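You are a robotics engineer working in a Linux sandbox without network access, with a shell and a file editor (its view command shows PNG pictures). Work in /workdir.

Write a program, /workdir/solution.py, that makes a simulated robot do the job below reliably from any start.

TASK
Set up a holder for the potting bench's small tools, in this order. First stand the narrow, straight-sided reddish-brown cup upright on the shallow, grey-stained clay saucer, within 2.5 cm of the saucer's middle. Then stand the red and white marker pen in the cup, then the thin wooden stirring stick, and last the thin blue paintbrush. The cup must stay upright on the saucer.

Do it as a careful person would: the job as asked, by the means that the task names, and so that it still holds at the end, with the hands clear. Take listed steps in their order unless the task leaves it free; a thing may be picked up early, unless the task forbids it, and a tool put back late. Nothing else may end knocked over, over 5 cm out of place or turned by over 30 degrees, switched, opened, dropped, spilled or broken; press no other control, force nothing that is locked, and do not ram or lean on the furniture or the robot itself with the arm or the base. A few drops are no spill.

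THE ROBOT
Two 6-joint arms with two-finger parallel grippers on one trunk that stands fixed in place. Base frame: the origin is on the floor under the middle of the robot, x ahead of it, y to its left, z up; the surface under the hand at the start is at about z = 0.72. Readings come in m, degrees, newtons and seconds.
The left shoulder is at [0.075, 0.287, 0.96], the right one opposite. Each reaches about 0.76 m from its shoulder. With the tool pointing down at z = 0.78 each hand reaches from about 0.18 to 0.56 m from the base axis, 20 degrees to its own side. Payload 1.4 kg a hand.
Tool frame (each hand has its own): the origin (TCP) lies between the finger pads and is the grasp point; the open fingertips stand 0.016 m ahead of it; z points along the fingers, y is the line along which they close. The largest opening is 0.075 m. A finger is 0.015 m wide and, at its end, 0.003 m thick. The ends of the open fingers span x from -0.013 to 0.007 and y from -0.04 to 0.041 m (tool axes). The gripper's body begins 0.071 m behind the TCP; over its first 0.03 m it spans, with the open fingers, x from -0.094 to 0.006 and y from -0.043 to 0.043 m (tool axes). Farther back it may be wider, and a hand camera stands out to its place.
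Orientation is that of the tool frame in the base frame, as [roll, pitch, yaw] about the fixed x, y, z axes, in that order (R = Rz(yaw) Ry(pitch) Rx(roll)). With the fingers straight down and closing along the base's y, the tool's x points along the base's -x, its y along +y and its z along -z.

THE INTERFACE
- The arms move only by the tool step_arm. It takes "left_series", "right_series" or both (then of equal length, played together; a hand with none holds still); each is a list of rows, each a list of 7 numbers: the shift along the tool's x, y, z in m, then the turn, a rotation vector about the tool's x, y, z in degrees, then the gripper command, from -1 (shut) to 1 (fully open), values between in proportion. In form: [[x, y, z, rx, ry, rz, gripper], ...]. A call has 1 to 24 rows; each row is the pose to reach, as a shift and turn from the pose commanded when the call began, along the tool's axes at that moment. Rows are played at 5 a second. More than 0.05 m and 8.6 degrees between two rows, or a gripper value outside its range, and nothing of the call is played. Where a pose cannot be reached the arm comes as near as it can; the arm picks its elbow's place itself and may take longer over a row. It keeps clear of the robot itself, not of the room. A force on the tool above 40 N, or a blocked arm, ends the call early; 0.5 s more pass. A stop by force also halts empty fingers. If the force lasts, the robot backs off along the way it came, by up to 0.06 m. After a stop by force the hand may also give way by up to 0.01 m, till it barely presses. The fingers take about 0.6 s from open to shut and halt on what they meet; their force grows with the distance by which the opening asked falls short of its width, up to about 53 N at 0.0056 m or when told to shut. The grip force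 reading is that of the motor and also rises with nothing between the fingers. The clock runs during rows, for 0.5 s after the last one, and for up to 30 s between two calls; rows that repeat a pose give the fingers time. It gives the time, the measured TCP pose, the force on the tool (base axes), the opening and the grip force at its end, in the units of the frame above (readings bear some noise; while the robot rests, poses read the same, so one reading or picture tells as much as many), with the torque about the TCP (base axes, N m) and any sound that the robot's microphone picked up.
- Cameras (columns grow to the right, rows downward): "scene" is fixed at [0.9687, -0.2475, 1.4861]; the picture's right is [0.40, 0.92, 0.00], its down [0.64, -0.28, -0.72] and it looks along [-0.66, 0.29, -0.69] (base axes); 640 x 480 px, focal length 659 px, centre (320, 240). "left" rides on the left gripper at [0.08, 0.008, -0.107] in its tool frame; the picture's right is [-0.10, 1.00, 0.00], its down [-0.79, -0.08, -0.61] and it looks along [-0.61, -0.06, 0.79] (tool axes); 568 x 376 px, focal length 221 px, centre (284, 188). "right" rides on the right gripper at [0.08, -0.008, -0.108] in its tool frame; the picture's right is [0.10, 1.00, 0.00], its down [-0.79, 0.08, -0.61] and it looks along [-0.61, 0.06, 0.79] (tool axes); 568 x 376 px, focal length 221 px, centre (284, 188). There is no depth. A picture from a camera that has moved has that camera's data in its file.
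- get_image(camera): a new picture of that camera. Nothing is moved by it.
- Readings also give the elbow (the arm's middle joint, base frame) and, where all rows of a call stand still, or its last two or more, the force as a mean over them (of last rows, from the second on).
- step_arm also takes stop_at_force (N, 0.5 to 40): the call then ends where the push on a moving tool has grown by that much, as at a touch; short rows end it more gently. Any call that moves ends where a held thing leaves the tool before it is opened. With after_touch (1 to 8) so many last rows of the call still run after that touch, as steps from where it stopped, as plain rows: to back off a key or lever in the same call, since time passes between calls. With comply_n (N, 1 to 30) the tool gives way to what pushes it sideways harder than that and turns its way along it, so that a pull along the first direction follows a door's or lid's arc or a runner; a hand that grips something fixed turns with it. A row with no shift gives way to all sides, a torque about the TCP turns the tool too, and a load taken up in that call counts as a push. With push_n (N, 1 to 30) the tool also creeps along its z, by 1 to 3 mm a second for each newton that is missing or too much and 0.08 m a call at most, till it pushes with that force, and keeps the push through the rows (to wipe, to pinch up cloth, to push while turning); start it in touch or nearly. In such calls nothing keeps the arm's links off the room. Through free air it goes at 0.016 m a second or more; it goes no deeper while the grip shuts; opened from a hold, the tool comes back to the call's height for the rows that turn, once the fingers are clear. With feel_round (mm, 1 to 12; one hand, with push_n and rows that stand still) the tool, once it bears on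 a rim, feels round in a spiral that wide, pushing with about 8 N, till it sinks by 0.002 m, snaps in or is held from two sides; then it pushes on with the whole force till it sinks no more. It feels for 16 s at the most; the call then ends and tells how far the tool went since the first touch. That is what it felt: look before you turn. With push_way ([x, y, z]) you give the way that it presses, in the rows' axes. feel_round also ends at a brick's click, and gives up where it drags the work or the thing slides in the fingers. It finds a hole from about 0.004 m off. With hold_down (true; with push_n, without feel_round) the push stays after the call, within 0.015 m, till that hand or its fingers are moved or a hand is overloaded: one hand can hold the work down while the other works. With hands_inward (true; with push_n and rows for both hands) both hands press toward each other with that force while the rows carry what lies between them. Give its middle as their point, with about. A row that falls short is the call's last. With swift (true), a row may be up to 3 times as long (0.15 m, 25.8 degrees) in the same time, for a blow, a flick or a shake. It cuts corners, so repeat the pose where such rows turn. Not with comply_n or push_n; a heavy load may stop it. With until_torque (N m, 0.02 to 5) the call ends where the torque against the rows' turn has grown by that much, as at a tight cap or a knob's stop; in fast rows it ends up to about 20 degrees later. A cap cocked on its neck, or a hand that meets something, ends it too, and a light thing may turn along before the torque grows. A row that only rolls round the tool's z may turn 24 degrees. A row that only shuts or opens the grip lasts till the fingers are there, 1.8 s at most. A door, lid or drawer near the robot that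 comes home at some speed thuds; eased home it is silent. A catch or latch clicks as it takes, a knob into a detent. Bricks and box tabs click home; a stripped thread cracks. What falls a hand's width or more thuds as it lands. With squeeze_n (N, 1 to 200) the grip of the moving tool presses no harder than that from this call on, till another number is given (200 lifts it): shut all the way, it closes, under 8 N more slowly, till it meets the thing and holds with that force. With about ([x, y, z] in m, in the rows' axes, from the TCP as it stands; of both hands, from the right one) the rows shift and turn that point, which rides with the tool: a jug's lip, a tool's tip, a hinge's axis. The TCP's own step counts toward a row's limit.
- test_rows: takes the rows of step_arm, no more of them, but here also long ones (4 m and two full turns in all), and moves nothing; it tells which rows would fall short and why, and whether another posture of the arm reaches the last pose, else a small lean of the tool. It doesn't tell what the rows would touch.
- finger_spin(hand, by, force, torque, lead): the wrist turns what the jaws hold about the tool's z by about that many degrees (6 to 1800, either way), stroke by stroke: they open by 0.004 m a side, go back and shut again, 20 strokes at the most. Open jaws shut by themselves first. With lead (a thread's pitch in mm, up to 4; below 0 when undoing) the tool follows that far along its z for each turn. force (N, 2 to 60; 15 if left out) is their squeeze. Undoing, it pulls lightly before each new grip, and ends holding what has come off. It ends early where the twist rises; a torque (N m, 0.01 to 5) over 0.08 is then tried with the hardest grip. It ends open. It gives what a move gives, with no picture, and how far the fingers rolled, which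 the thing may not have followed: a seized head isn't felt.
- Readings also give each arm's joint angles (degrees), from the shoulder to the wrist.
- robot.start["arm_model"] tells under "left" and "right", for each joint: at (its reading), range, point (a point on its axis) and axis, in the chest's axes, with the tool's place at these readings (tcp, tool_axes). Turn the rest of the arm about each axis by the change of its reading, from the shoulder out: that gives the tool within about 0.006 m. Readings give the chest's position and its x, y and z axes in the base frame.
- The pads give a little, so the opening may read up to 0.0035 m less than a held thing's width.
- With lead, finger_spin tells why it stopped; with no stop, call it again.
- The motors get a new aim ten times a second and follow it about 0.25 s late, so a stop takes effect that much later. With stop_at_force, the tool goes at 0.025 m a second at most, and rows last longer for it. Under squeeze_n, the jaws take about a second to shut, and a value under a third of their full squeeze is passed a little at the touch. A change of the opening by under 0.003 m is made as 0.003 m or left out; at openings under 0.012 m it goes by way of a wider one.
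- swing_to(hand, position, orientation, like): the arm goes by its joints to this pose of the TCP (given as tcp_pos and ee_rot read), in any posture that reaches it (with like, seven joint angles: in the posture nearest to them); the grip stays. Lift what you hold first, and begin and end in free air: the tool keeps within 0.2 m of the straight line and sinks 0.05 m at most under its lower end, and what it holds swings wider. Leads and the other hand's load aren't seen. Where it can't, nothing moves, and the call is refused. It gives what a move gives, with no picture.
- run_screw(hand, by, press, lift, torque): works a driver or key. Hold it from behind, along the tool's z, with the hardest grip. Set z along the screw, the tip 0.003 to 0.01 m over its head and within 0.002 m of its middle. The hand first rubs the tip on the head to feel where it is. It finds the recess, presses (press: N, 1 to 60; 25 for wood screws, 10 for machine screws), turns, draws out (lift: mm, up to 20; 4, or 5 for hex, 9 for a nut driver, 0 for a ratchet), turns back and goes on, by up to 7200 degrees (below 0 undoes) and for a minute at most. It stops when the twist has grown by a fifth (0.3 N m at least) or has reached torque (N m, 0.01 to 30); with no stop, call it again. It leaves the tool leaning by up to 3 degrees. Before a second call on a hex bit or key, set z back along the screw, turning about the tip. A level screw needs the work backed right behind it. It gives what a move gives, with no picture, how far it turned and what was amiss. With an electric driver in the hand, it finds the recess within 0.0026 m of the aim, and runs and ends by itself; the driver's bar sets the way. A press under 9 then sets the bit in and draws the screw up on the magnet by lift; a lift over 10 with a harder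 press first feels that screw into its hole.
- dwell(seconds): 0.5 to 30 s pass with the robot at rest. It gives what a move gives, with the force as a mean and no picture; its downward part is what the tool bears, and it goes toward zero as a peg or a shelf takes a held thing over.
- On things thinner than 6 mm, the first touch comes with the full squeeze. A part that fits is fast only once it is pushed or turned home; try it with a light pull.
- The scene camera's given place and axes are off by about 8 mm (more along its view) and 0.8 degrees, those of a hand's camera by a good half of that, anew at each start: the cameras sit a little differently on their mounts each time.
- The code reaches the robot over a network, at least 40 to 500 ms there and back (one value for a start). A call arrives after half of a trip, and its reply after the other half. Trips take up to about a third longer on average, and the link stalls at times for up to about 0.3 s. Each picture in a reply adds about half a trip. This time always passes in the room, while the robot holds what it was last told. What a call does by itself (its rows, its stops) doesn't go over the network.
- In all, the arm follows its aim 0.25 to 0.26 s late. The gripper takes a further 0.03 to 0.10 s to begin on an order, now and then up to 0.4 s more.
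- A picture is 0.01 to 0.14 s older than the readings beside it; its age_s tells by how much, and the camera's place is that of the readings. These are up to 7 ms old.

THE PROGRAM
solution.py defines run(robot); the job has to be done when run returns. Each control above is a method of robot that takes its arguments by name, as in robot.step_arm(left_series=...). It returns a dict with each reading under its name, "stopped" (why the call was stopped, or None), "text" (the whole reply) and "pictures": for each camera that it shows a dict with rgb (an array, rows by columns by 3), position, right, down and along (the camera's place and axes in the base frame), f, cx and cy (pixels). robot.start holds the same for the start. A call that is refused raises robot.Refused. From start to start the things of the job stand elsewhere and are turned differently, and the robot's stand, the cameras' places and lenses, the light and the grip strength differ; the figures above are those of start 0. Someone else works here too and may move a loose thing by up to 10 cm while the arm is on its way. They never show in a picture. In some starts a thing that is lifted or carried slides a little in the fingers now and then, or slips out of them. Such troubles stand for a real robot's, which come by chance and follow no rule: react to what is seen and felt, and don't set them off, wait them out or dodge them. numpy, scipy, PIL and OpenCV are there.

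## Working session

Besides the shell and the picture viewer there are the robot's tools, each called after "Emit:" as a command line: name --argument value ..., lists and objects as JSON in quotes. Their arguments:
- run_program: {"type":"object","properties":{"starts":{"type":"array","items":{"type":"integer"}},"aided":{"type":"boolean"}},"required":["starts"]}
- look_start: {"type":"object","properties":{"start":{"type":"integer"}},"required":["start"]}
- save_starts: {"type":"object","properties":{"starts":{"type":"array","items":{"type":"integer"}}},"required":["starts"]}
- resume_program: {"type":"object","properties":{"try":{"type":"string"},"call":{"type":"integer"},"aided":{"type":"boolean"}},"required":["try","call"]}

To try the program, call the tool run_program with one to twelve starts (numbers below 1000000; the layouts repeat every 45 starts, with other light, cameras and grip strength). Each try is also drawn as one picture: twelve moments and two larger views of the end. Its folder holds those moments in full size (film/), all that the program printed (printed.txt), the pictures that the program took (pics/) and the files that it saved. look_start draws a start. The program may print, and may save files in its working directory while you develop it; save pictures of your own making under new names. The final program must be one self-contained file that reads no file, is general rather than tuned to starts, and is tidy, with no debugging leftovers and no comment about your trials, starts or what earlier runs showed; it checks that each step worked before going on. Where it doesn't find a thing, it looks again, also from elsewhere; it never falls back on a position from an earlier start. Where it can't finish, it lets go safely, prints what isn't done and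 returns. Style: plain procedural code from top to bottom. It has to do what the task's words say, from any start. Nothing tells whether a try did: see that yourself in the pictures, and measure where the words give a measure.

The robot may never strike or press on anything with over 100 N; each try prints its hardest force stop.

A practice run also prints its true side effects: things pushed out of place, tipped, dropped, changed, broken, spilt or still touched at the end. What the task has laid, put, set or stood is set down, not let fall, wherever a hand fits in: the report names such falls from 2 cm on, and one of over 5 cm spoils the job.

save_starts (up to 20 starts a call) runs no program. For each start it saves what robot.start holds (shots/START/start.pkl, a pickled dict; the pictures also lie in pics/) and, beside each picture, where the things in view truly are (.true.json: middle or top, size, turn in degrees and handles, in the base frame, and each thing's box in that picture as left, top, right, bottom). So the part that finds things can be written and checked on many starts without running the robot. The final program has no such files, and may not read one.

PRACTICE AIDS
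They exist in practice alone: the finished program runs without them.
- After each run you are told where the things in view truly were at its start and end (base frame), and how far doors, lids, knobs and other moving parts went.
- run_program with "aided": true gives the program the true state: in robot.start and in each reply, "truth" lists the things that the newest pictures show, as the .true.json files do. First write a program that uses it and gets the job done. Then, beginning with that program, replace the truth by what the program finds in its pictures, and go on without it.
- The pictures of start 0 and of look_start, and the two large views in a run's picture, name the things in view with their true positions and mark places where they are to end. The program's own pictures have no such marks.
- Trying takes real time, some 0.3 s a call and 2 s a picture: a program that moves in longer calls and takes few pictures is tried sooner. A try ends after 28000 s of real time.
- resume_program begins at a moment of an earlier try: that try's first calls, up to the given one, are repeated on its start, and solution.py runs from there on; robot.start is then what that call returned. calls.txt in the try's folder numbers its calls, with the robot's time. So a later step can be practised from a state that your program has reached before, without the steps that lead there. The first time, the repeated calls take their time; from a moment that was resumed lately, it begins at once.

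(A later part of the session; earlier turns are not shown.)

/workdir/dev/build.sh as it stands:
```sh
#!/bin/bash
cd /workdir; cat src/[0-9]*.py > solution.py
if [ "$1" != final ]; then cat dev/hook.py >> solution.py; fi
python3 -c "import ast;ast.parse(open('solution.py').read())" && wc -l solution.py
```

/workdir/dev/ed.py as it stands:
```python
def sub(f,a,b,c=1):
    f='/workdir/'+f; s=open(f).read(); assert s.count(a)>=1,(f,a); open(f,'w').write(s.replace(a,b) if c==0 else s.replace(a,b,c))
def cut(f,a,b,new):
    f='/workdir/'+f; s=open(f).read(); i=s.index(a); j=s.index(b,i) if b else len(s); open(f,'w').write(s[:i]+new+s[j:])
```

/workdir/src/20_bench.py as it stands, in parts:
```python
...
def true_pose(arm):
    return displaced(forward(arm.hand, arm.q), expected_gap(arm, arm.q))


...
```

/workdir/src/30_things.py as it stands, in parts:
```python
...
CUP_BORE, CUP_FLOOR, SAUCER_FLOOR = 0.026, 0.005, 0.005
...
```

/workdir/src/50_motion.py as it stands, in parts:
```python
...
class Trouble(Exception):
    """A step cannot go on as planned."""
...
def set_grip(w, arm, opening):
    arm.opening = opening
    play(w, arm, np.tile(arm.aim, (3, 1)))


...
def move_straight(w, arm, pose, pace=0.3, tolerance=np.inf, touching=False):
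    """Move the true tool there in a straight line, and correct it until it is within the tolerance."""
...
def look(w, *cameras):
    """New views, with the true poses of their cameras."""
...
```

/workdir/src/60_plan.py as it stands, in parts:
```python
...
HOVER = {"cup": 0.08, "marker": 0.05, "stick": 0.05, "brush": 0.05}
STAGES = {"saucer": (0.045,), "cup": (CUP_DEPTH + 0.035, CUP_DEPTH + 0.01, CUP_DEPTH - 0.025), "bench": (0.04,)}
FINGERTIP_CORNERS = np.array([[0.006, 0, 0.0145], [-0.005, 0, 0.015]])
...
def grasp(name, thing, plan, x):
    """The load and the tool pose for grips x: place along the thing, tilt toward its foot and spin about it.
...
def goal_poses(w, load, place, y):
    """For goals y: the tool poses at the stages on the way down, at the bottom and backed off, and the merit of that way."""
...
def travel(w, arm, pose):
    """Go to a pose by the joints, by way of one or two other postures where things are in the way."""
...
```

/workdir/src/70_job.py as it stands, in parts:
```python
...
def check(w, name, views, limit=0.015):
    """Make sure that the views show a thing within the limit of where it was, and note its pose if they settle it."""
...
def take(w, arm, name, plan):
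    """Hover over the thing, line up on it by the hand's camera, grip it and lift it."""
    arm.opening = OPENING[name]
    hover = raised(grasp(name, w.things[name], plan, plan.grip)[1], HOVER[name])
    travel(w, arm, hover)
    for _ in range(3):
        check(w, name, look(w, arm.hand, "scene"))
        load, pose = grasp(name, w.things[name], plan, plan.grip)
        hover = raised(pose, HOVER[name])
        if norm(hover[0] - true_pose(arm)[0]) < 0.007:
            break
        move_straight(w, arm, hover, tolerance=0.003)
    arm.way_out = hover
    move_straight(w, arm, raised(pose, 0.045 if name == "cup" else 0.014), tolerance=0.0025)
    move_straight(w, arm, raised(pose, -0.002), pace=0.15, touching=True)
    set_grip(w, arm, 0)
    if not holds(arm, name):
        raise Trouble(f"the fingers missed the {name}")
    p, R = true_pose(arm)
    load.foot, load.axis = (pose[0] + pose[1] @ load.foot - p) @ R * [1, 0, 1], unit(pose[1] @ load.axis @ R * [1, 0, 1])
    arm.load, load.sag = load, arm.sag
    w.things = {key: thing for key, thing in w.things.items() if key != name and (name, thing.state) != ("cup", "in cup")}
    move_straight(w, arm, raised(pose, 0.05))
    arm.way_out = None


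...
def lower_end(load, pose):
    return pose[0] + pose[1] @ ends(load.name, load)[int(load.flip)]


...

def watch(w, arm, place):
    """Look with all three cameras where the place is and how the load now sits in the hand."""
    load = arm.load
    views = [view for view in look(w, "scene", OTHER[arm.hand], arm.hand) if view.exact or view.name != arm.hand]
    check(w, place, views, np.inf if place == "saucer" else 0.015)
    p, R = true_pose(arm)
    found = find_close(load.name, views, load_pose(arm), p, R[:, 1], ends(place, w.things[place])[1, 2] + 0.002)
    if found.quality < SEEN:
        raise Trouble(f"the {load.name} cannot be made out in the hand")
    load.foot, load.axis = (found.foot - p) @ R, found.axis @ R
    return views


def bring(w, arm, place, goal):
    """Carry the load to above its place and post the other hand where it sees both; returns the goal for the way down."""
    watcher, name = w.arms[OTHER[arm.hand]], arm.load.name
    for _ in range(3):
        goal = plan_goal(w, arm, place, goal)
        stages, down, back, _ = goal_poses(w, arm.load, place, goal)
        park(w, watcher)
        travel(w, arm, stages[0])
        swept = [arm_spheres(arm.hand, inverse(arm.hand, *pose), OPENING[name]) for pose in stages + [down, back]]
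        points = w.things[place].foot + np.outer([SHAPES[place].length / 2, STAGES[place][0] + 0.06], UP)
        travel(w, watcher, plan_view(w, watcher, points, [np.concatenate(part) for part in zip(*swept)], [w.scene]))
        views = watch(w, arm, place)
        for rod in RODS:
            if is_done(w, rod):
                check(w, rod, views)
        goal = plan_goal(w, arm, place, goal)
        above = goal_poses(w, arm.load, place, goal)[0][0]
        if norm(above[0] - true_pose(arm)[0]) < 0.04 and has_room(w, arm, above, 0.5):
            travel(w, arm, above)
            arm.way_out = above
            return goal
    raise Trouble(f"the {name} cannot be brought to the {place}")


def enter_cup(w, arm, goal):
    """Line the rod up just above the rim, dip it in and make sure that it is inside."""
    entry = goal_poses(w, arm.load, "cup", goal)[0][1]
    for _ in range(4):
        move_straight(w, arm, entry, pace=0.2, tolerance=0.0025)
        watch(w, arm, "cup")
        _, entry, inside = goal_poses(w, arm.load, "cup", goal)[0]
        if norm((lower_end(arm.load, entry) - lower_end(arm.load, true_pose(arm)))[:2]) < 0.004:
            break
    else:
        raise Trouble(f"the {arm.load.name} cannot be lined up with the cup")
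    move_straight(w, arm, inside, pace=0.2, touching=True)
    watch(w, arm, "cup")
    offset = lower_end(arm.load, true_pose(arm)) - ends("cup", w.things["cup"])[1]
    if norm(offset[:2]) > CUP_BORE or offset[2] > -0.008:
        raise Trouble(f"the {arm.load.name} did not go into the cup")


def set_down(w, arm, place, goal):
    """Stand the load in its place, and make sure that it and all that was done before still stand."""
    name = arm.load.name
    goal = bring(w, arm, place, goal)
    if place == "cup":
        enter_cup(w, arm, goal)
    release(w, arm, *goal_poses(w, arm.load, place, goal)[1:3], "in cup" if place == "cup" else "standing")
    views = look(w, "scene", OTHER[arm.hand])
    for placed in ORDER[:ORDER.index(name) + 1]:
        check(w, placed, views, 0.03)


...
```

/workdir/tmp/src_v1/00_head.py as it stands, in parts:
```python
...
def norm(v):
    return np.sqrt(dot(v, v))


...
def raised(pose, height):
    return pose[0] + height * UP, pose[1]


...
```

```bash
cd /workdir; ls runs/007_start2; tail -3 runs/007_start*/printed.txt; sed -n 40,135p runs/007_start2/printed.txt | cut -c1-200
```

```text
calls.txt
film
film.png
log.pkl
pics
printed.txt
solution.py
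   [24] fit stick lying q0.62 tot3.58 c[609.6 139.2 724. ] az-44 el0 err[-5.4  4.2  0. ] tilt 90/90 1.3s
   [24] fit stick propped q0.62 tot3.28 c[609.6 138.7 724.6] az-44 el-0 err[-5.4  3.7  0.6] tilt 90/90 0.6s
   [24] fit brush in cup q0.01 tot-0.07 c[ 524.4 -197.2  824.9] az63 el-63 err[ 188.4 -216.2   99.9] tilt 27/0 0.4s
   [24] fit brush lying q0.73 tot3.96 c[334.2  21.6 724.5] az-112 el0 err[-1.8  2.6 -0.5] tilt 90/0 1.3s
   [24] fit brush propped q0.77 tot3.88 c[334.3  21.3 724.9] az-112 el1 err[-1.7  2.3 -0.1] tilt 89/0 0.6s
PLAN cup to saucer right side1 flipFalse v-0.01 s60 tilt46 spin-8 goal118[] 2.8s
   [25] t=73 at right [ 536.6 -165.2  860. ] q[ 19  30 103   7 -17  21] err[-2.2  1.  -3.6] 0.6deg F[-0.6 -1.1  1.6] w74.9 18.3s
   [26] view right exact=True n=262 [-2.1  5.4  3. ] [-1.4 -1.5 -0.1] news [-0.7 -0.6 -0.2]
   [27] fit cup standing q0.51 tot0.96 c[ 536.1 -165.3  760. ] az0 el90 err[-0.9  4.7  0. ] tilt 0/0 0.1s
   [27] fit cup standing q0.51 tot0.96 c[ 536.  -165.3  760. ] az0 el90 err[-1.   4.7  0. ] tilt 0/0 0.1s
   TRUTH [28] stick cup moved 87 to [0.465, -0.122, 0.76] tilt 0
   [28] t=76 at right [ 536.1 -165.3  825. ] q[ 19  34 105   0 -17  21] err[ 0.  -0.   0.9] 0.1deg F[0.2 0.  2.3] w74.9 3.2s
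   [29] t=80 at right [ 536.1 -165.3  778. ] q[ 19  41 107  -8 -17  21] err[-0.   0.7  0.1] 0.2deg F[0.8 0.6 1.9] w74.9 5.4s
   [30] grip right 0 -> 0.0 10.5N
Interrupted: the fingers missed the cup.
   [31] grip right 20 -> 19.8 0.0N
   [32] t=90 at right [ 536.1 -165.3  860. ] q[ 19  30 103   7 -17  21] err[ 0.6  0.3 -0.9] 0.2deg F[ 0.3  0.  -3.2] w19.8 5.8s
   [33] t=94 at right [ 290. -300. 1000.] q[-2  1 99 81  2  0] err[ 1.1 -0.3 -0.1] 0.7deg F[ 1.3  1.3 -0.3] w19.8 6.3s
   [35] t=97 at left [ 325.4  279.8 1009.6] q[-8  5 92 78 -1 19] err[ 2.7 -0.9 -1.1] 0.2deg F[-3.6  1.7 -2.8] w74.9 4.6s
   [36] view left exact=True n=319 [-5.8  1.8 -2.8] [ 0.2  2.3 -1.7] news [-2.1 -2.   1. ]
   [37] t=102 at left [389.1  72.4 975.6] q[-41  18  83  62   1  67] err[ 1.4 -0.5  1.6] 0.3deg F[-0.9  0.5  0.6] w74.9 8.0s
   [38] view left exact=True n=573 [-0.1  8.7 -6.8] [ 2.6  2.  -1.7] news [0.4 1.  0.5]
   [40] t=110 at left [382.6 220.  951.7] q[-16 -11 125  26   3   2] err[-0.4 -0.3  1.2] 0.2deg F[ 2.4 -0.9  1.7] w74.9 10.6s
   [41] view left exact=True n=774 [-4.9  3.6 -9.6] [ 2.2  2.2 -1.8] news [ 0.3 -1.5 -0.4]
   [42] t=114 at left [412.1  43.3 966.9] q[-34  17  90  47   7 -67] err[-0.8 -0.1 -3.2] 0.3deg F[-2.9  3.  -2.4] w74.9 6.5s
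   [43] view left exact=True n=588 [ -2.4  10.9 -10.1] [ 3.   1.6 -1.6] news [ 1.5  3.4 -0.5]
   [44] t=119 at left [ 290.  300. 1000.] q[  0  -1 100  79   0  -2] err[-2.3  0.4  0.4] 0.4deg F[ 2.9 -1.   2.1] w74.9 6.7s
   [47] t=125 at right [ 284.3 -247.2 1007. ] q[12  7 93 88  1 -3] err[ 2.1 -2.3 -2.6] 1.3deg F[-2.7 -1.8 -2. ] w74.9 10.2s
   [48] view right exact=True n=350 [ 4.6  0.9 -2.6] [-2.1 -1.9  1.4] news [ 2.   0.9 -0.5]
   [50] t=132 at right [373.4 -72.8 953.4] q[ 40  13  97  55   4 -77] err[ 2.2  0.2 -0.2] 0.4deg F[-0.1  0.1  1.5] w74.9 11.6s
   [51] view right exact=True n=732 [-1.5  3.   1.2] [-1.7 -2.2  0.6] news [-0.8 -0.4 -0.1]
   [53] t=141 at right [ 441.8 -256.6  952.4] q[  2  10 101  43  10  -7] err[0.8 0.4 1.2] 0.4deg F[1.2 0.1 0.6] w74.9 12.1s
   [54] view right exact=True n=681 [ 0.4  4.9 -0.7] [-1.9 -1.   0.5] news [-0.6  1.1 -0.2]
   [55] t=144 at right [338.9 -77.6 963.5] q[30 12 96 59  4 52] err[ 1.4 -1.6 -3.5] 0.5deg F[-1.7 -2.  -0.6] w74.9 4.7s
   [56] view right exact=True n=705 [ 0.2  1.2 -2.7] [-1.9 -2.3  0.6] news [ 0.4 -0.3 -0.3]
   [57] t=148 at right [ 290. -300. 1000.] q[-2  0 99 82  2  0] err[-2.5  0.4  1.6] 0.4deg F[-1.1  0.2 -1.5] w74.9 7.1s
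   [58] fit saucer standing q0.71 tot5.63 c[597.4  -7.4 730. ] az0 el90 err[-3.6  5.6  0. ] tilt 0/0 0.7s
   [58] fit cup standing q0.65 tot5.12 c[ 464. -118.  760.] az0 el90 err[-1.  4.  0.] tilt 0/0 0.9s
   [58] fit cup lying q0.31 tot1.35 c[ 465.4 -119.7  750. ] az118 el0 err[  0.4   2.3 -10. ] tilt 90/0 1.9s
   [58] fit cup propped q0.65 tot4.50 c[ 466.4 -120.4  759.2] az136 el86 err[ 1.4  1.6 -0.8] tilt 4/0 0.9s
   [58] fit marker in cup q0.22 tot0.41 c[ 455.3 -129.7  790.6] az17 el-73 err[80.3 60.3 61.6] tilt 17/0 0.4s
   [58] fit marker lying q0.74 tot4.48 c[ 374.7 -187.4  729. ] az-46 el0 err[-0.3  2.6  0. ] tilt 90/0 1.1s
   [58] fit marker propped q0.73 tot4.43 c[ 374.8 -187.1  730.7] az-45 el1 err[-0.2  2.9  1.7] tilt 89/0 0.5s
   [58] fit stick in cup q0.44 tot0.54 c[ 458.8 -113.7  810.3] az158 el70 err[-156.2 -248.7   86.3] tilt 20/90 0.4s
   [58] fit stick lying q0.62 tot4.35 c[609.6 139.6 724. ] az136 el0 err[-5.4  4.6  0. ] tilt 90/90 1.1s
   [58] fit stick propped q0.62 tot4.04 c[609.4 139.4 724.2] az136 el0 err[-5.6  4.4  0.2] tilt 90/90 0.5s
   [58] fit brush in cup q0.14 tot0.21 c[448.7 -95.3 829.2] az126 el68 err[ 112.7 -114.3  104.2] tilt 22/0 0.4s
   [58] fit brush lying q0.77 tot4.72 c[334.3  21.4 724.5] az-112 el0 err[-1.7  2.4 -0.5] tilt 90/0 1.2s
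   [58] fit brush propped q0.80 tot4.69 c[334.1  21.  724.8] az-112 el1 err[-1.9  2.  -0.2] tilt 89/0 0.5s
PLAN cup to saucer right side1 flipFalse v-0.01 s60 tilt46 spin-8 goal119[] 1.9s
   [59] t=166 at right [ 464. -118.  860.] q[ 30  23 113   9 -24  31] err[ 2.4  1.8 -2. ] 0.6deg F[-0.3 -0.3  2. ] w74.9 23.9s
   [60] view right exact=True n=263 [-2.1  3.6  3.4] [-1.4 -1.9  0.1] news [ 0.3 -0.5  0.1]
   [61] fit cup standing q0.60 tot1.08 c[ 464.1 -117.6  760. ] az0 el90 err[-0.9  4.4  0. ] tilt 0/0 0.1s
   [61] fit cup standing q0.60 tot1.08 c[ 464.1 -117.6  760. ] az0 el90 err[-0.9  4.4  0. ] tilt 0/0 0.2s
   [63] t=171 at right [ 464.1 -117.6  825. ] q[ 30  27 116   0 -24  31] err[ 1.4  1.  -1.1] 0.1deg F[ 3.8  1.4 -1.3] w74.9 6.0s
   [64] t=175 at right [ 464.1 -117.6  778. ] q[ 30  34 119  -9 -24  31] err[1.3 0.7 0.7] 0.3deg F[0.  0.4 1.9] w74.9 5.9s
   [65] grip right 0 -> 57.9 20.9N
   TRUTH [66] stick cup moved 45 to [0.457, -0.125, 0.804] tilt 2
   [66] t=180 at right [ 464.1 -117.6  830. ] q[ 30  27 117   2 -24  31] err[-5.7 -3.1 -7.3] 1.5deg F[ 0.7 -0.8 -4. ] w57.9 5.8s
   goal 119[] 0.4s
   TRUTH [67] stick cup moved 174 to [0.592, -0.015, 0.806] tilt 1
   [67] t=184 at right [598.4  -6.9 827.8] q[27 55 67 15  3  0] err[-4.  -2.1 -2.2] 1.2deg F[-6.4 -3.1 -0.9] w57.3 7.3s
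   [69] t=191 at left [504.9  97.7 845.4] q[-15  31 128 -35 -14 -95] err[ 1.1  1.1 -0.7] 0.1deg F[0.5 1.8 2.3] w74.9 14.4s
   [71] view left exact=True n=52 [ -0.4   7.2 -14.1] [ 3.3  1.3 -0.3] news [3.8 0.5 0.1]
   [72] view right exact=True n=229 [-5.5  8.8  0.2] [-1.5 -1.3 -0. ] news [-2.5  0.4 -2.1]
   [72] fit saucer standing q0.68 tot1.21 c[597.9  -7.5 730. ] az0 el90 err[-3.1  5.5  0. ] tilt 0/0 0.1s
   [72] fit saucer standing q0.68 tot1.21 c[597.9  -7.5 730. ] az0 el90 err[-3.1  5.5  0. ] tilt 0/0 0.2s
   [72] fit cup held q0.34 tot0.50 c[588.6  -7.9 805.4] az-157 el87 err[-3.4  7.1 -0.6] tilt 3/1 0.2s
   load foot[39.9  2.1 42.5] axis[-64.1   0.3 -76.8]
   goal 119[] 0.4s
   [73] t=195 at right [602.   -7.8 828.2] q[27 61 54 26  3  0] err[-2.1  0.1 -1.4] 0.5deg F[-9.  -3.5 -1.1] w57.3 5.0s
   TRUTH [74] stick cup moved 42 to [0.6, -0.014, 0.767] tilt 5
   [74] t=198 at right [602.   -7.8 782.2] q[27 64 57 20  3  0] err[-0.1  1.1  3. ] 0.2deg F[-2.6 -0.8  1.1] w57.3 5.7s
   [75] t=200 at right [601.9  -6.7 783.2] q[27 64 57 19  3  0] err[0.7 0.8 1.8] 0.3deg F[-0.8 -0.1  0.1] w57.3 2.9s
   [76] grip right 75 -> 74.9 0.1N
   [77] t=204 at right [602.   -7.8 863.2] q[27 58 51 32  3  0] err[-0.9 -0.2  0.6] 0.2deg F[ 0.1  1.7 -3.7] w74.9 3.2s
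   [79] view left exact=True n=130 [ -0.4   7.6 -14.4] [ 3.1  1.3 -0.3] news [-0.1 -0.5  0.2]
   [79] fit cup standing q0.56 tot0.83 c[596.8  -8.8 765. ] az0 el90 err[-2.2  5.2  0. ] tilt 0/0 0.1s
   [79] fit cup standing q0.56 tot0.83 c[596.8  -8.8 765. ] az0 el90 err[-2.2  5.2  0. ] tilt 0/0 0.2s
   [81] t=212 at left [ 290.  300. 1000.] q[ 0 -1 99 79  0 -2] err[-0.4  0.6  2.4] 0.5deg F[ 0.9 -0.9  0.4] w74.9 8.9s
   [82] t=217 at right [ 290. -300. 1000.] q[ -2   0 100  81   2  -1] err[-4.1 -0.2 -1.2] 0.7deg F[3.4 0.  1.3] w74.9 7.2s
   [83] fit saucer standing q0.86 tot0.86 c[598.2  -8.  730. ] az0 el90 err[-2.8  5.   0. ] tilt 0/0 0.0s
   [83] fit saucer standing q0.86 tot0.86 c[598.2  -8.2 730. ] az0 el90 err[-2.8  4.8  0. ] tilt 0/0 0.1s
   [83] fit marker lying q0.75 tot0.75 c[ 374.7 -187.2  729. ] az-46 el0 err[-0.3  2.8  0. ] tilt 90/0 0.0s
   [83] fit marker lying q0.75 tot0.75 c[ 374.7 -187.1  729. ] az-46 el0 err[-0.3  2.9  0. ] tilt 90/0 0.1s
   [83] fit stick lying q0.62 tot0.62 c[609.4 139.6 724. ] az136 el0 err[-5.6  4.6  0. ] tilt 90/90 0.0s
   [83] fit stick lying q0.62 tot0.62 c[609.5 139.6 724. ] az-44 el0 err[-5.5  4.6  0. ] tilt 90/90 0.1s
   [83] fit brush lying q0.61 tot0.61 c[334.5  21.3 724.5] az-112 el0 err[-1.5  2.3 -0.5] tilt 90/0 0.0s
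   [83] fit brush lying q0.61 tot0.61 c[334.6  21.5 724.5] az-112 el0 err[-1.4  2.5 -0.5] tilt 90/0 0.1s
   [83] fit cup standing q0.51 tot0.51 c[596.9  -9.  765. ] az0 el90 err[-2.1  5.   0. ] tilt 0/0 0.0s
   [83] fit cup standing q0.51 tot0.51 c[596.9  -9.1 765. ] az0 el90 err[-2.1  4.9  0. ] tilt 0/0 0.1s
PLAN marker to cup right side-1 flipTrue v0.06 s16 tilt-18 spin0 goal99[-5.9  3.9  1.8 -2.6] 4.3s
   [85] t=232 at right [ 337.5 -148.5  785.8] q[ 44  28 125  28 -15 -88] err[ 2.3  0.3 -1.7] 0.4deg F[2.2 0.8 0.1] w40.0 14.7s
   [86] view right exact=True n=213 [2.3 2.1 4.1] [-1.4 -2.5  1.2] news [ 2.1 -0.8  0.1]
   [87] fit marker lying q0.72 tot1.17 c[ 374.3 -187.5  729. ] az-46 el0 err[-0.7  2.5  0. ] tilt 90/0 0.1s
   [87] fit marker lying q0.72 tot1.18 c[ 374.3 -187.5  729. ] az-45 el0 err[-0.7  2.5  0. ] tilt 90/0 0.3stail: option used in invalid context -- 3
```

View /workdir/runs/007_start2/film.png

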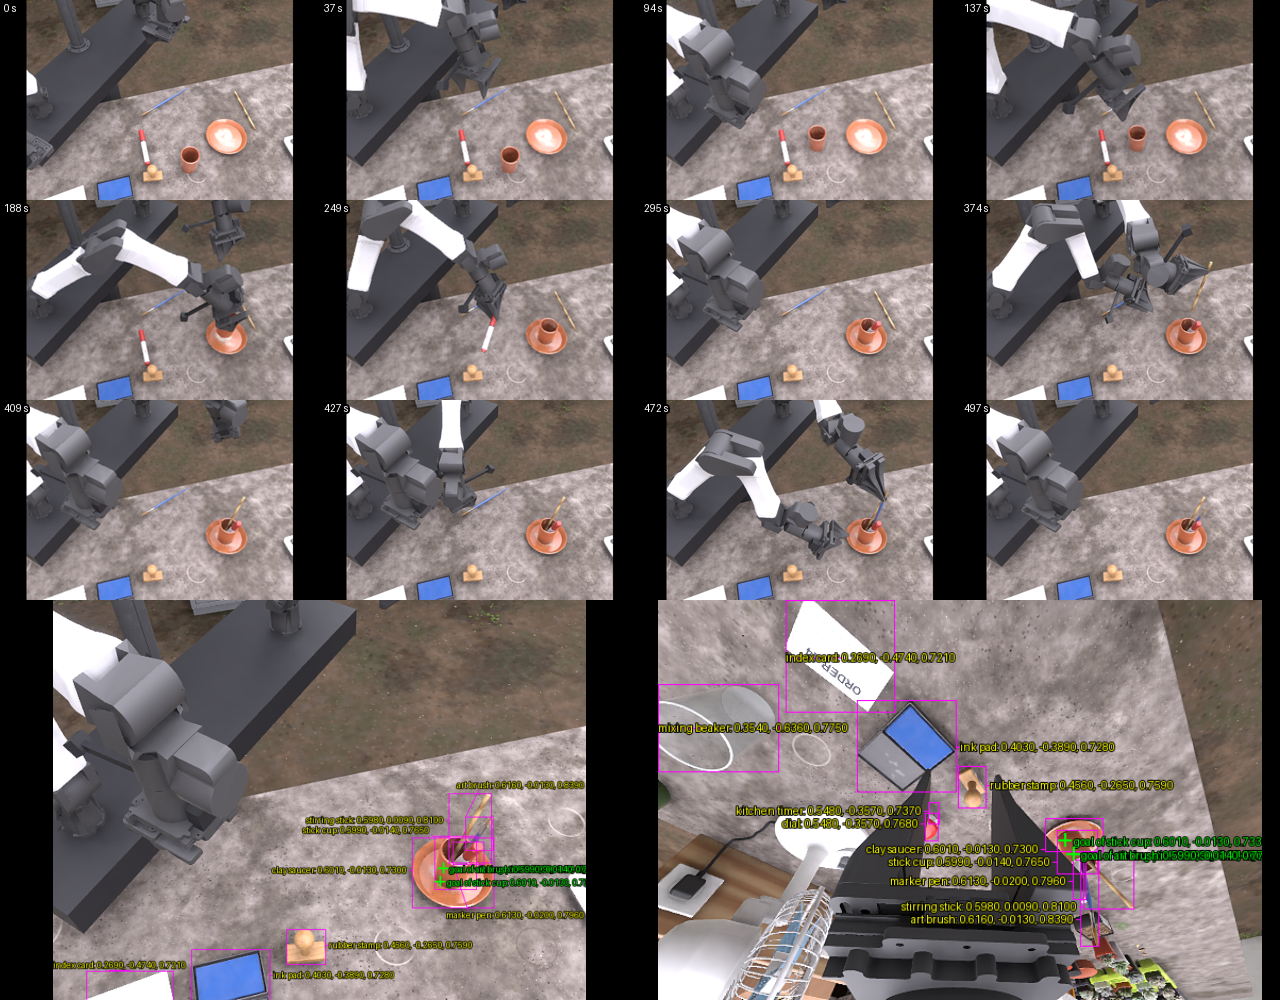

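```bash
cd /workdir; cat > tmp/e1.py <<'EOF'
import sys; sys.path.insert(0,'dev')
from ed import *
sub('src/60_plan.py','''STAGES = {"saucer": (0.045,),''','''CLOSE_OVER = {"cup": 0.045, "marker": 0.022, "stick": 0.014, "brush": 0.014}
STAGES = {"saucer": (0.045, 0.024, 0.01),''')
cut('src/70_job.py','''    travel(w, arm, hover)
''','''    set_grip(w, arm, 0)
''','''    travel(w, arm, hover)
    arm.way_out = hover
    for height in (HOVER[name], CLOSE_OVER[name]):
        check(w, name, look(w, arm.hand, "scene"))
        load, pose = grasp(name, w.things[name], plan, plan.grip)
        if norm(raised(pose, height)[0] - true_pose(arm)[0]) > max(0.004, height / 8):
            move_straight(w, arm, raised(pose, height), tolerance=0.003)
        if height > CLOSE_OVER[name]:
            move_straight(w, arm, raised(pose, CLOSE_OVER[name]), tolerance=0.003)
    move_straight(w, arm, raised(pose, -0.002), pace=0.15, touching=True)
''')
sub('src/70_job.py','def watch(w, arm, place):','def watch(w, arm, place, limit=0.015):')
sub('src/70_job.py','''check(w, place, views, np.inf if place == "saucer" else 0.015)''','check(w, place, views, limit)')
sub('src/70_job.py','''views = watch(w, arm, place)
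''','''views = watch(w, arm, place, np.inf if place == "saucer" else 0.015)
''')
cut('src/70_job.py','def enter_cup(','def set_down(','''def enter(w, arm, place, goal):
    """Line the load up just above the rim of its place, dip it in and make sure that it is inside."""
    load = arm.load
    entry = goal_poses(w, load, place, goal)[0][1]
    for _ in range(4):
        move_straight(w, arm, entry, pace=0.2, tolerance=0.0025)
        watch(w, arm, place)
        _, entry, inside = goal_poses(w, load, place, goal)[0]
        if norm((lower_end(load, entry) - lower_end(load, true_pose(arm)))[:2]) < (0.004 if place == "cup" else 0.008):
            break
    else:
        raise Trouble(f"the {load.name} cannot be lined up with the {place}")
    depth = lower_end(load, inside)[2]
    move_straight(w, arm, inside, pace=0.2, touching=True)
    watch(w, arm, place)
    end = lower_end(load, true_pose(arm))
    if norm((end - w.things[place].foot)[:2]) > CUP_BORE or end[2] > depth + 0.017:
        raise Trouble(f"the {load.name} did not go into the {place}")


''')
sub('src/70_job.py','''    if place == "cup":
        enter_cup(w, arm, goal)
''','''    enter(w, arm, place, goal)
''')
EOF
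cat dev/ed.py; python3 tmp/e1.py; dev/build.sh; sed -n '/^def take/,/^def load_pose/p' src/70_job.py
```

```text
def sub(f,a,b,c=1):
    f='/workdir/'+f; s=open(f).read(); assert s.count(a)>=1,(f,a); open(f,'w').write(s.replace(a,b) if c==0 else s.replace(a,b,c))
def cut(f,a,b,new):
    f='/workdir/'+f; s=open(f).read(); i=s.index(a); j=s.index(b,i) if b else len(s); open(f,'w').write(s[:i]+new+s[j:])
1418 solution.py
def take(w, arm, name, plan):
    """Hover over the thing, line up on it by the hand's camera, grip it and lift it."""
    arm.opening = OPENING[name]
    hover = raised(grasp(name, w.things[name], plan, plan.grip)[1], HOVER[name])
    travel(w, arm, hover)
    arm.way_out = hover
    for height in (HOVER[name], CLOSE_OVER[name]):
        check(w, name, look(w, arm.hand, "scene"))
        load, pose = grasp(name, w.things[name], plan, plan.grip)
        if norm(raised(pose, height)[0] - true_pose(arm)[0]) > max(0.004, height / 8):
            move_straight(w, arm, raised(pose, height), tolerance=0.003)
        if height > CLOSE_OVER[name]:
            move_straight(w, arm, raised(pose, CLOSE_OVER[name]), tolerance=0.003)
    move_straight(w, arm, raised(pose, -0.002), pace=0.15, touching=True)
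    set_grip(w, arm, 0)
    if not holds(arm, name):
        raise Trouble(f"the fingers missed the {name}")
    p, R = true_pose(arm)
    load.foot, load.axis = (pose[0] + pose[1] @ load.foot - p) @ R * [1, 0, 1], unit(pose[1] @ load.axis @ R * [1, 0, 1])
    arm.load, load.sag = load, arm.sag
    w.things = {key: thing for key, thing in w.things.items() if key != name and (name, thing.state) != ("cup", "in cup")}
    move_straight(w, arm, raised(pose, 0.05))
    arm.way_out = None


def load_pose(arm):
```

Emit:
run_program --starts '[52,55,57,58,62,63,64,65,72,76,78,82]' --aided true

```text
start 52: the simulator could not run this start; take another

start 55: the program ran to its end; ended at 783 s after 255 calls; force stops 0; side effects: none; picture: runs/008_start55/film.png
truly, at the start (base frame, m): stick cup middle [0.582, -0.254, 0.76], turned -97.0 degrees; clay saucer middle [0.475, -0.034, 0.73], turned -51.0 degrees; marker pen middle [0.421, -0.218, 0.729], turned 133.0 degrees; stirring stick middle [0.544, 0.135, 0.724], turned -135.0 degrees; art brush middle [0.262, -0.025, 0.725], turned -127.0 degrees; rubber stamp middle [0.385, -0.265, 0.759], turned -144.0 degrees; ink pad middle [0.332, -0.389, 0.728], turned -135.0 degrees; dial middle [0.477, -0.357, 0.768], turned to 0.0 degrees (shut 0.0, open 355.0); kitchen timer middle [0.477, -0.357, 0.737], turned -135.0 degrees; index card middle [0.198, -0.474, 0.721], turned -128.0 degrees; desk fan vanes middle [0.599, -0.562, 0.985], turned to 0.0 degrees (shut 0.0, open 180.0); mixing beaker middle [0.283, -0.636, 0.775], turned -135.0 degrees
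truly, at the end (base frame, m): stick cup middle [0.477, -0.033, 0.765], turned -80.0 degrees; clay saucer middle [0.475, -0.034, 0.73], turned -51.0 degrees; marker pen middle [0.49, -0.032, 0.796], turned -4.0 degrees; stirring stick middle [0.473, -0.019, 0.814], turned -7.0 degrees; art brush middle [0.487, 0.0, 0.828], turned 60.0 degrees; rubber stamp middle [0.385, -0.265, 0.759], turned -144.0 degrees; ink pad middle [0.332, -0.389, 0.728], turned -135.0 degrees; dial middle [0.478, -0.357, 0.768], turned to 0.9 degrees (shut 0.0, open 355.0); kitchen timer middle [0.478, -0.357, 0.737], turned -135.0 degrees; index card middle [0.198, -0.474, 0.721], turned -128.0 degrees; desk fan vanes middle [0.599, -0.562, 0.985], turned to 0.0 degrees (shut 0.0, open 180.0); mixing beaker middle [0.283, -0.636, 0.775], turned -135.0 degrees; sponge middle [0.085, -0.58, 0.736]; desk fan middle [0.577, -0.598, 0.919], turned 149.0 degrees
truly, parts that move: dial turns from 0 (shut) to 355 (open) degrees: 0 at the start, 0 to 1.1 on the way, 0.9 at the end; desk fan vanes turns from 0 (shut) to 180 (open) degrees: 0 at the start, 0 to 0 on the way, 0 at the end; bench scale tare button slides from 0 (shut) to 2 (open) mm: -0 at the start, -0 to -0 on the way, -0 at the end; desk fan speed dial turns from 0 (shut) to 120 (open) degrees: 0 at the start, 0 to 0 on the way, 0 at the end; printer power key slides from 0 (shut) to 4 (open) mm: -0 at the start, -0 to -0 on the way, -0 at the end; thermostat dial turns from 0 (shut) to 180 (open) degrees: 0 at the start, 0 to 0 on the way, 0 at the end; printer print key slides from 0 (shut) to 4 (open) mm: -0 at the start, -0 to -0 on the way, -0 at the end
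0 el90 err[-6.9  0.5  0. ] tilt 0/0 0.1s
   [246] fit cup standing q0.45 tot0.86 c[470.1 -32.5 765. ] az0 el90 err[-6.9  0.5  0. ] tilt 0/0 0.2s
   [246] fit brush held q0.75 tot1.29 c[463.8 -15.6 889.2] az62 el82 err[-6.2 -1.6 -3.8] tilt 8/88 0.1s
   load foot[162.4   0.8  24.6] axis[-99.7  -0.7  -7.3]
   TRUTH [247] art brush moved 49 to [0.467, -0.019, 0.844] tilt 88
   [247] t=762 at left [450.  -16.  893.1] q[-53  33 127 -62  48 -14] err[ 0.3  1.1 -1.5] 0.2deg F[-0.1  1.   1.6] w7.0 8.6s
   TRUTH [248] stirring stick moved 14 to [0.473, -0.019, 0.814] tilt 22
   TRUTH [248] art brush moved 32 to [0.487, 0.0, 0.828] tilt 72
   [248] grip left 28 -> 28.0 0.0N
   [249] t=768 at left [380.8 -10.1 917.9] q[-61  21 137 -59  56 -17] err[0.8 0.8 0.1] 0.3deg F[ 1.8  0.1 -3. ] w28.0 4.6s
   [251] view right exact=True n=283 [-7.9 -6.  -3.6] [0.1 1.9 1.1] news [-0. -0. -0.]
   [251] fit cup standing q0.47 tot0.82 c[470.6 -32.3 765. ] az0 el90 err[-6.4  0.7  0. ] tilt 0/0 0.1s
   [251] fit cup standing q0.47 tot0.81 c[470.5 -32.3 765. ] az0 el90 err[-6.5  0.7  0. ] tilt 0/0 0.2s
   [251] fit marker in cup q0.95 tot1.67 c[485.2 -30.6 796.2] az173 el-76 err[-4.8  1.4  0.2] tilt 14/78 0.1s
   [251] fit stick in cup q0.78 tot1.46 c[466.3 -19.5 814.5] az-93 el-68 err[-6.7 -0.5  0.5] tilt 22/22 0.1s
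   [251] fit brush in cup q0.88 tot1.62 c[481.4  -1.  827.7] az63 el60 err[-5.6 -1.  -0.3] tilt 30/72 0.1s
   [252] t=775 at right [ 290. -300. 1000.] q[ 1  0 99 79 -2  1] err[1.5 0.8 2.9] 0.9deg F[-1.   0.1 -0.7] w40.2 6.7s
   [254] t=782 at left [ 290.  300. 1000.] q[  0  -1 100  78   1   1] err[-1.   0.1  0.7] 0.3deg F[ 1.1 -0.8 -1.8] w28.0 10.2s
   [255] fit saucer standing q0.66 tot0.66 c[469.8 -34.6 730. ] az0 el90 err[-5.2 -0.6  0. ] tilt 0/0 0.0s
   [255] fit saucer standing q0.66 tot0.66 c[469.8 -34.6 730. ] az0 el90 err[-5.2 -0.6  0. ] tilt 0/0 0.1s
   [255] fit cup standing q0.35 tot0.35 c[470.3 -32.7 765. ] az0 el90 err[-6.7  0.3  0. ] tilt 0/0 0.0s
   [255] fit cup standing q0.35 tot0.35 c[470.3 -32.6 765. ] az0 el90 err[-6.7  0.4  0. ] tilt 0/0 0.1s
   [255] fit marker in cup q0.78 tot0.78 c[485.8 -31.4 795.9] az178 el-77 err[-4.2  0.6 -0.1] tilt 13/78 0.0s
   [255] fit stick in cup q0.76 tot0.76 c[460.1 -13.7 816.2] az62 el72 err[-12.9   5.3   2.2] tilt 18/22 0.0s
   [255] fit brush in cup q0.89 tot0.89 c[482.2  -1.7 828.4] az57 el61 err[-4.8 -1.7  0.4] tilt 29/72 0.0s
The cup stands on the saucer with the three tools in it.
END calls 255 sim 782s real 2573s

start 57: the program ran to its end; ended at 552 s after 181 calls; force stops 0; side effects: none; picture: runs/008_start57/film.png
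truly, at the start (base frame, m): stick cup middle [0.694, -0.1, 0.76], turned -17.0 degrees; clay saucer middle [0.525, 0.17, 0.73], turned -124.0 degrees; marker pen middle [0.431, -0.119, 0.729], turned 23.0 degrees; stirring stick middle [0.615, 0.206, 0.724], turned -135.0 degrees; art brush middle [0.255, -0.002, 0.725], turned 96.0 degrees; rubber stamp middle [0.456, -0.194, 0.759], turned -144.0 degrees; ink pad middle [0.403, -0.318, 0.728], turned -135.0 degrees; dial middle [0.548, -0.286, 0.768], turned to 0.0 degrees (shut 0.0, open 355.0); kitchen timer middle [0.548, -0.286, 0.737], turned -135.0 degrees; index card middle [0.269, -0.403, 0.721], turned -128.0 degrees
truly, at the end (base frame, m): stick cup middle [0.52, 0.17, 0.765], turned 8.0 degrees; clay saucer middle [0.525, 0.17, 0.73], turned -124.0 degrees; marker pen middle [0.533, 0.166, 0.795], turned -29.0 degrees; stirring stick middle [0.522, 0.194, 0.811], turned 131.0 degrees; art brush middle [0.497, 0.195, 0.828], turned 121.0 degrees; ink pad middle [0.403, -0.318, 0.728], turned -135.0 degrees; index card middle [0.269, -0.403, 0.721], turned -128.0 degrees; rubber stamp middle [0.456, -0.194, 0.759], turned -144.0 degrees; dial middle [0.548, -0.286, 0.768], turned to 0.0 degrees (shut 0.0, open 355.0); mixing beaker middle [0.354, -0.566, 0.775], turned -135.0 degrees; sponge middle [0.156, -0.509, 0.736]; kitchen timer middle [0.548, -0.286, 0.737], turned -135.0 degrees; desk fan vanes middle [0.67, -0.492, 0.985], turned to 0.0 degrees (shut 0.0, open 180.0)
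truly, parts that move: dial turns from 0 (shut) to 355 (open) degrees: 0 at the start, 0 to 0 on the way, 0 at the end; desk fan vanes turns from 0 (shut) to 180 (open) degrees: 0 at the start, 0 to 0 on the way, 0 at the end; desk fan speed dial turns from 0 (shut) to 120 (open) degrees: 0 at the start, 0 to 0 on the way, 0 at the end; bench scale tare button slides from 0 (shut) to 2 (open) mm: -0 at the start, -0 to -0 on the way, -0 at the end; thermostat dial turns from 0 (shut) to 180 (open) degrees: 0 at the start, 0 to 0 on the way, 0 at the end; printer power key slides from 0 (shut) to 4 (open) mm: -0 at the start, -0 to -0 on the way, -0 at the end; printer print key slides from 0 (shut) to 4 (open) mm: -0 at the start, -0 to -0 on the way, -0 at the end
 n=0
   [172] fit cup standing q0.55 tot0.94 c[526.8 166.3 765. ] az0 el90 err[ 6.8 -3.7  0. ] tilt 0/0 0.1s
   [172] fit cup standing q0.55 tot0.94 c[526.8 166.3 765. ] az0 el90 err[ 6.8 -3.7  0. ] tilt 0/0 0.2s
   [172] fit brush held q0.76 tot1.48 c[516.9 159.9 895.5] az140 el84 err[  7.9  -4.1 -11.5] tilt 6/86 0.1s
   load foot[172.6   2.6  27.2] axis[-99.5  -0.4 -10.2]
   TRUTH [173] art brush moved 53 to [0.511, 0.16, 0.854] tilt 86
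   [173] t=531 at right [513.2 151.1 904.2] q[ 38  49  90 -38  32 -13] err[-0.6  0.3  0.1] 0.3deg F[-0.8 -1.   1.5] w6.8 8.8s
   TRUTH [174] art brush moved 46 to [0.497, 0.195, 0.828] tilt 65
   [174] grip right 28 -> 27.9 0.1N
   [175] t=536 at right [490.2  85.7 930.1] q[ 33  36 107 -42  37 -14] err[ 1.1  0.9 -0.3] 0.4deg F[ 3.8  3.  -2. ] w27.9 4.9s
   [177] view left exact=True n=107 [ 7.2 -1.8  3.2] [-1.8 -1.8  1.2] news [0.  0.1 0.1]
   [177] fit cup standing q0.45 tot0.85 c[526.7 166.1 765. ] az0 el90 err[ 6.7 -3.9  0. ] tilt 0/0 0.1s
   [177] fit cup standing q0.45 tot0.86 c[526.7 166.1 765. ] az0 el90 err[ 6.7 -3.9  0. ] tilt 0/0 0.2s
   [177] fit marker in cup q0.74 tot1.45 c[537.2 162.8 795.5] az153 el-70 err[ 4.2 -3.2  0.5] tilt 20/72 0.1s
   [177] fit stick in cup q0.66 tot0.84 c[528.2 189.6 811. ] az66 el64 err[ 6.2 -4.4  0. ] tilt 26/27 0.1s
   [177] fit brush in cup q0.75 tot1.43 c[503.5 191.7 827.5] az122 el60 err[ 6.5 -3.3 -0.5] tilt 30/65 0.1s
   [178] t=544 at left [ 290.  300. 1000.] q[ 0 -1 99 82  0  2] err[-1.7  0.8  1.4] 0.4deg F[ 0.  -0.5 -1.3] w27.7 7.3s
   [180] t=552 at right [ 290. -300. 1000.] q[ 0  0 99 81  0 -2] err[0.4 0.4 1.9] 0.5deg F[-1.9  1.4 -3.2] w27.9 9.7s
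   [181] fit saucer standing q0.67 tot0.67 c[534.2 163.6 730. ] az0 el90 err[ 9.2 -6.4  0. ] tilt 0/0 0.0s
   [181] fit saucer standing q0.67 tot0.67 c[534.2 163.7 730. ] az0 el90 err[ 9.2 -6.3  0. ] tilt 0/0 0.1s
   [181] fit cup standing q0.43 tot0.43 c[525.6 166.2 765. ] az0 el90 err[ 5.6 -3.8  0. ] tilt 0/0 0.0s
   [181] fit cup standing q0.43 tot0.43 c[525.6 166.2 765. ] az0 el90 err[ 5.6 -3.8  0. ] tilt 0/0 0.1s
   [181] fit marker in cup q0.78 tot0.77 c[540.3 162.8 794.2] az145 el-72 err[ 7.3 -3.2 -0.8] tilt 18/72 0.1s
   [181] fit stick in cup q0.37 tot0.37 c[530.6 188.1 813.2] az-131 el-67 err[ 8.6 -5.9  2.2] tilt 23/27 0.0s
   [181] fit brush in cup q0.78 tot0.78 c[510.8 186.9 835.9] az111 el70 err[13.8 -8.1  7.9] tilt 20/65 0.0s
The cup stands on the saucer with the three tools in it.
END calls 181 sim 552s real 2122s

start 58: the program did not end by itself; ended at 164 s after 59 calls; force stops 0; side effects: none; picture: runs/008_start58/film.png
truly, at the start (base frame, m): stick cup middle [0.702, -0.013, 0.76], turned -122.0 degrees; clay saucer middle [0.516, 0.092, 0.73], turned -139.0 degrees; marker pen middle [0.336, -0.047, 0.729], turned -123.0 degrees; stirring stick middle [0.615, 0.206, 0.724], turned -135.0 degrees; art brush middle [0.307, 0.007, 0.725], turned -133.0 degrees; rubber stamp middle [0.456, -0.194, 0.759], turned -144.0 degrees; ink pad middle [0.403, -0.318, 0.728], turned -135.0 degrees; dial middle [0.548, -0.286, 0.768], turned to 0.0 degrees (shut 0.0, open 355.0); index card middle [0.269, -0.403, 0.721], turned -128.0 degrees; kitchen timer middle [0.548, -0.286, 0.737], turned -135.0 degrees
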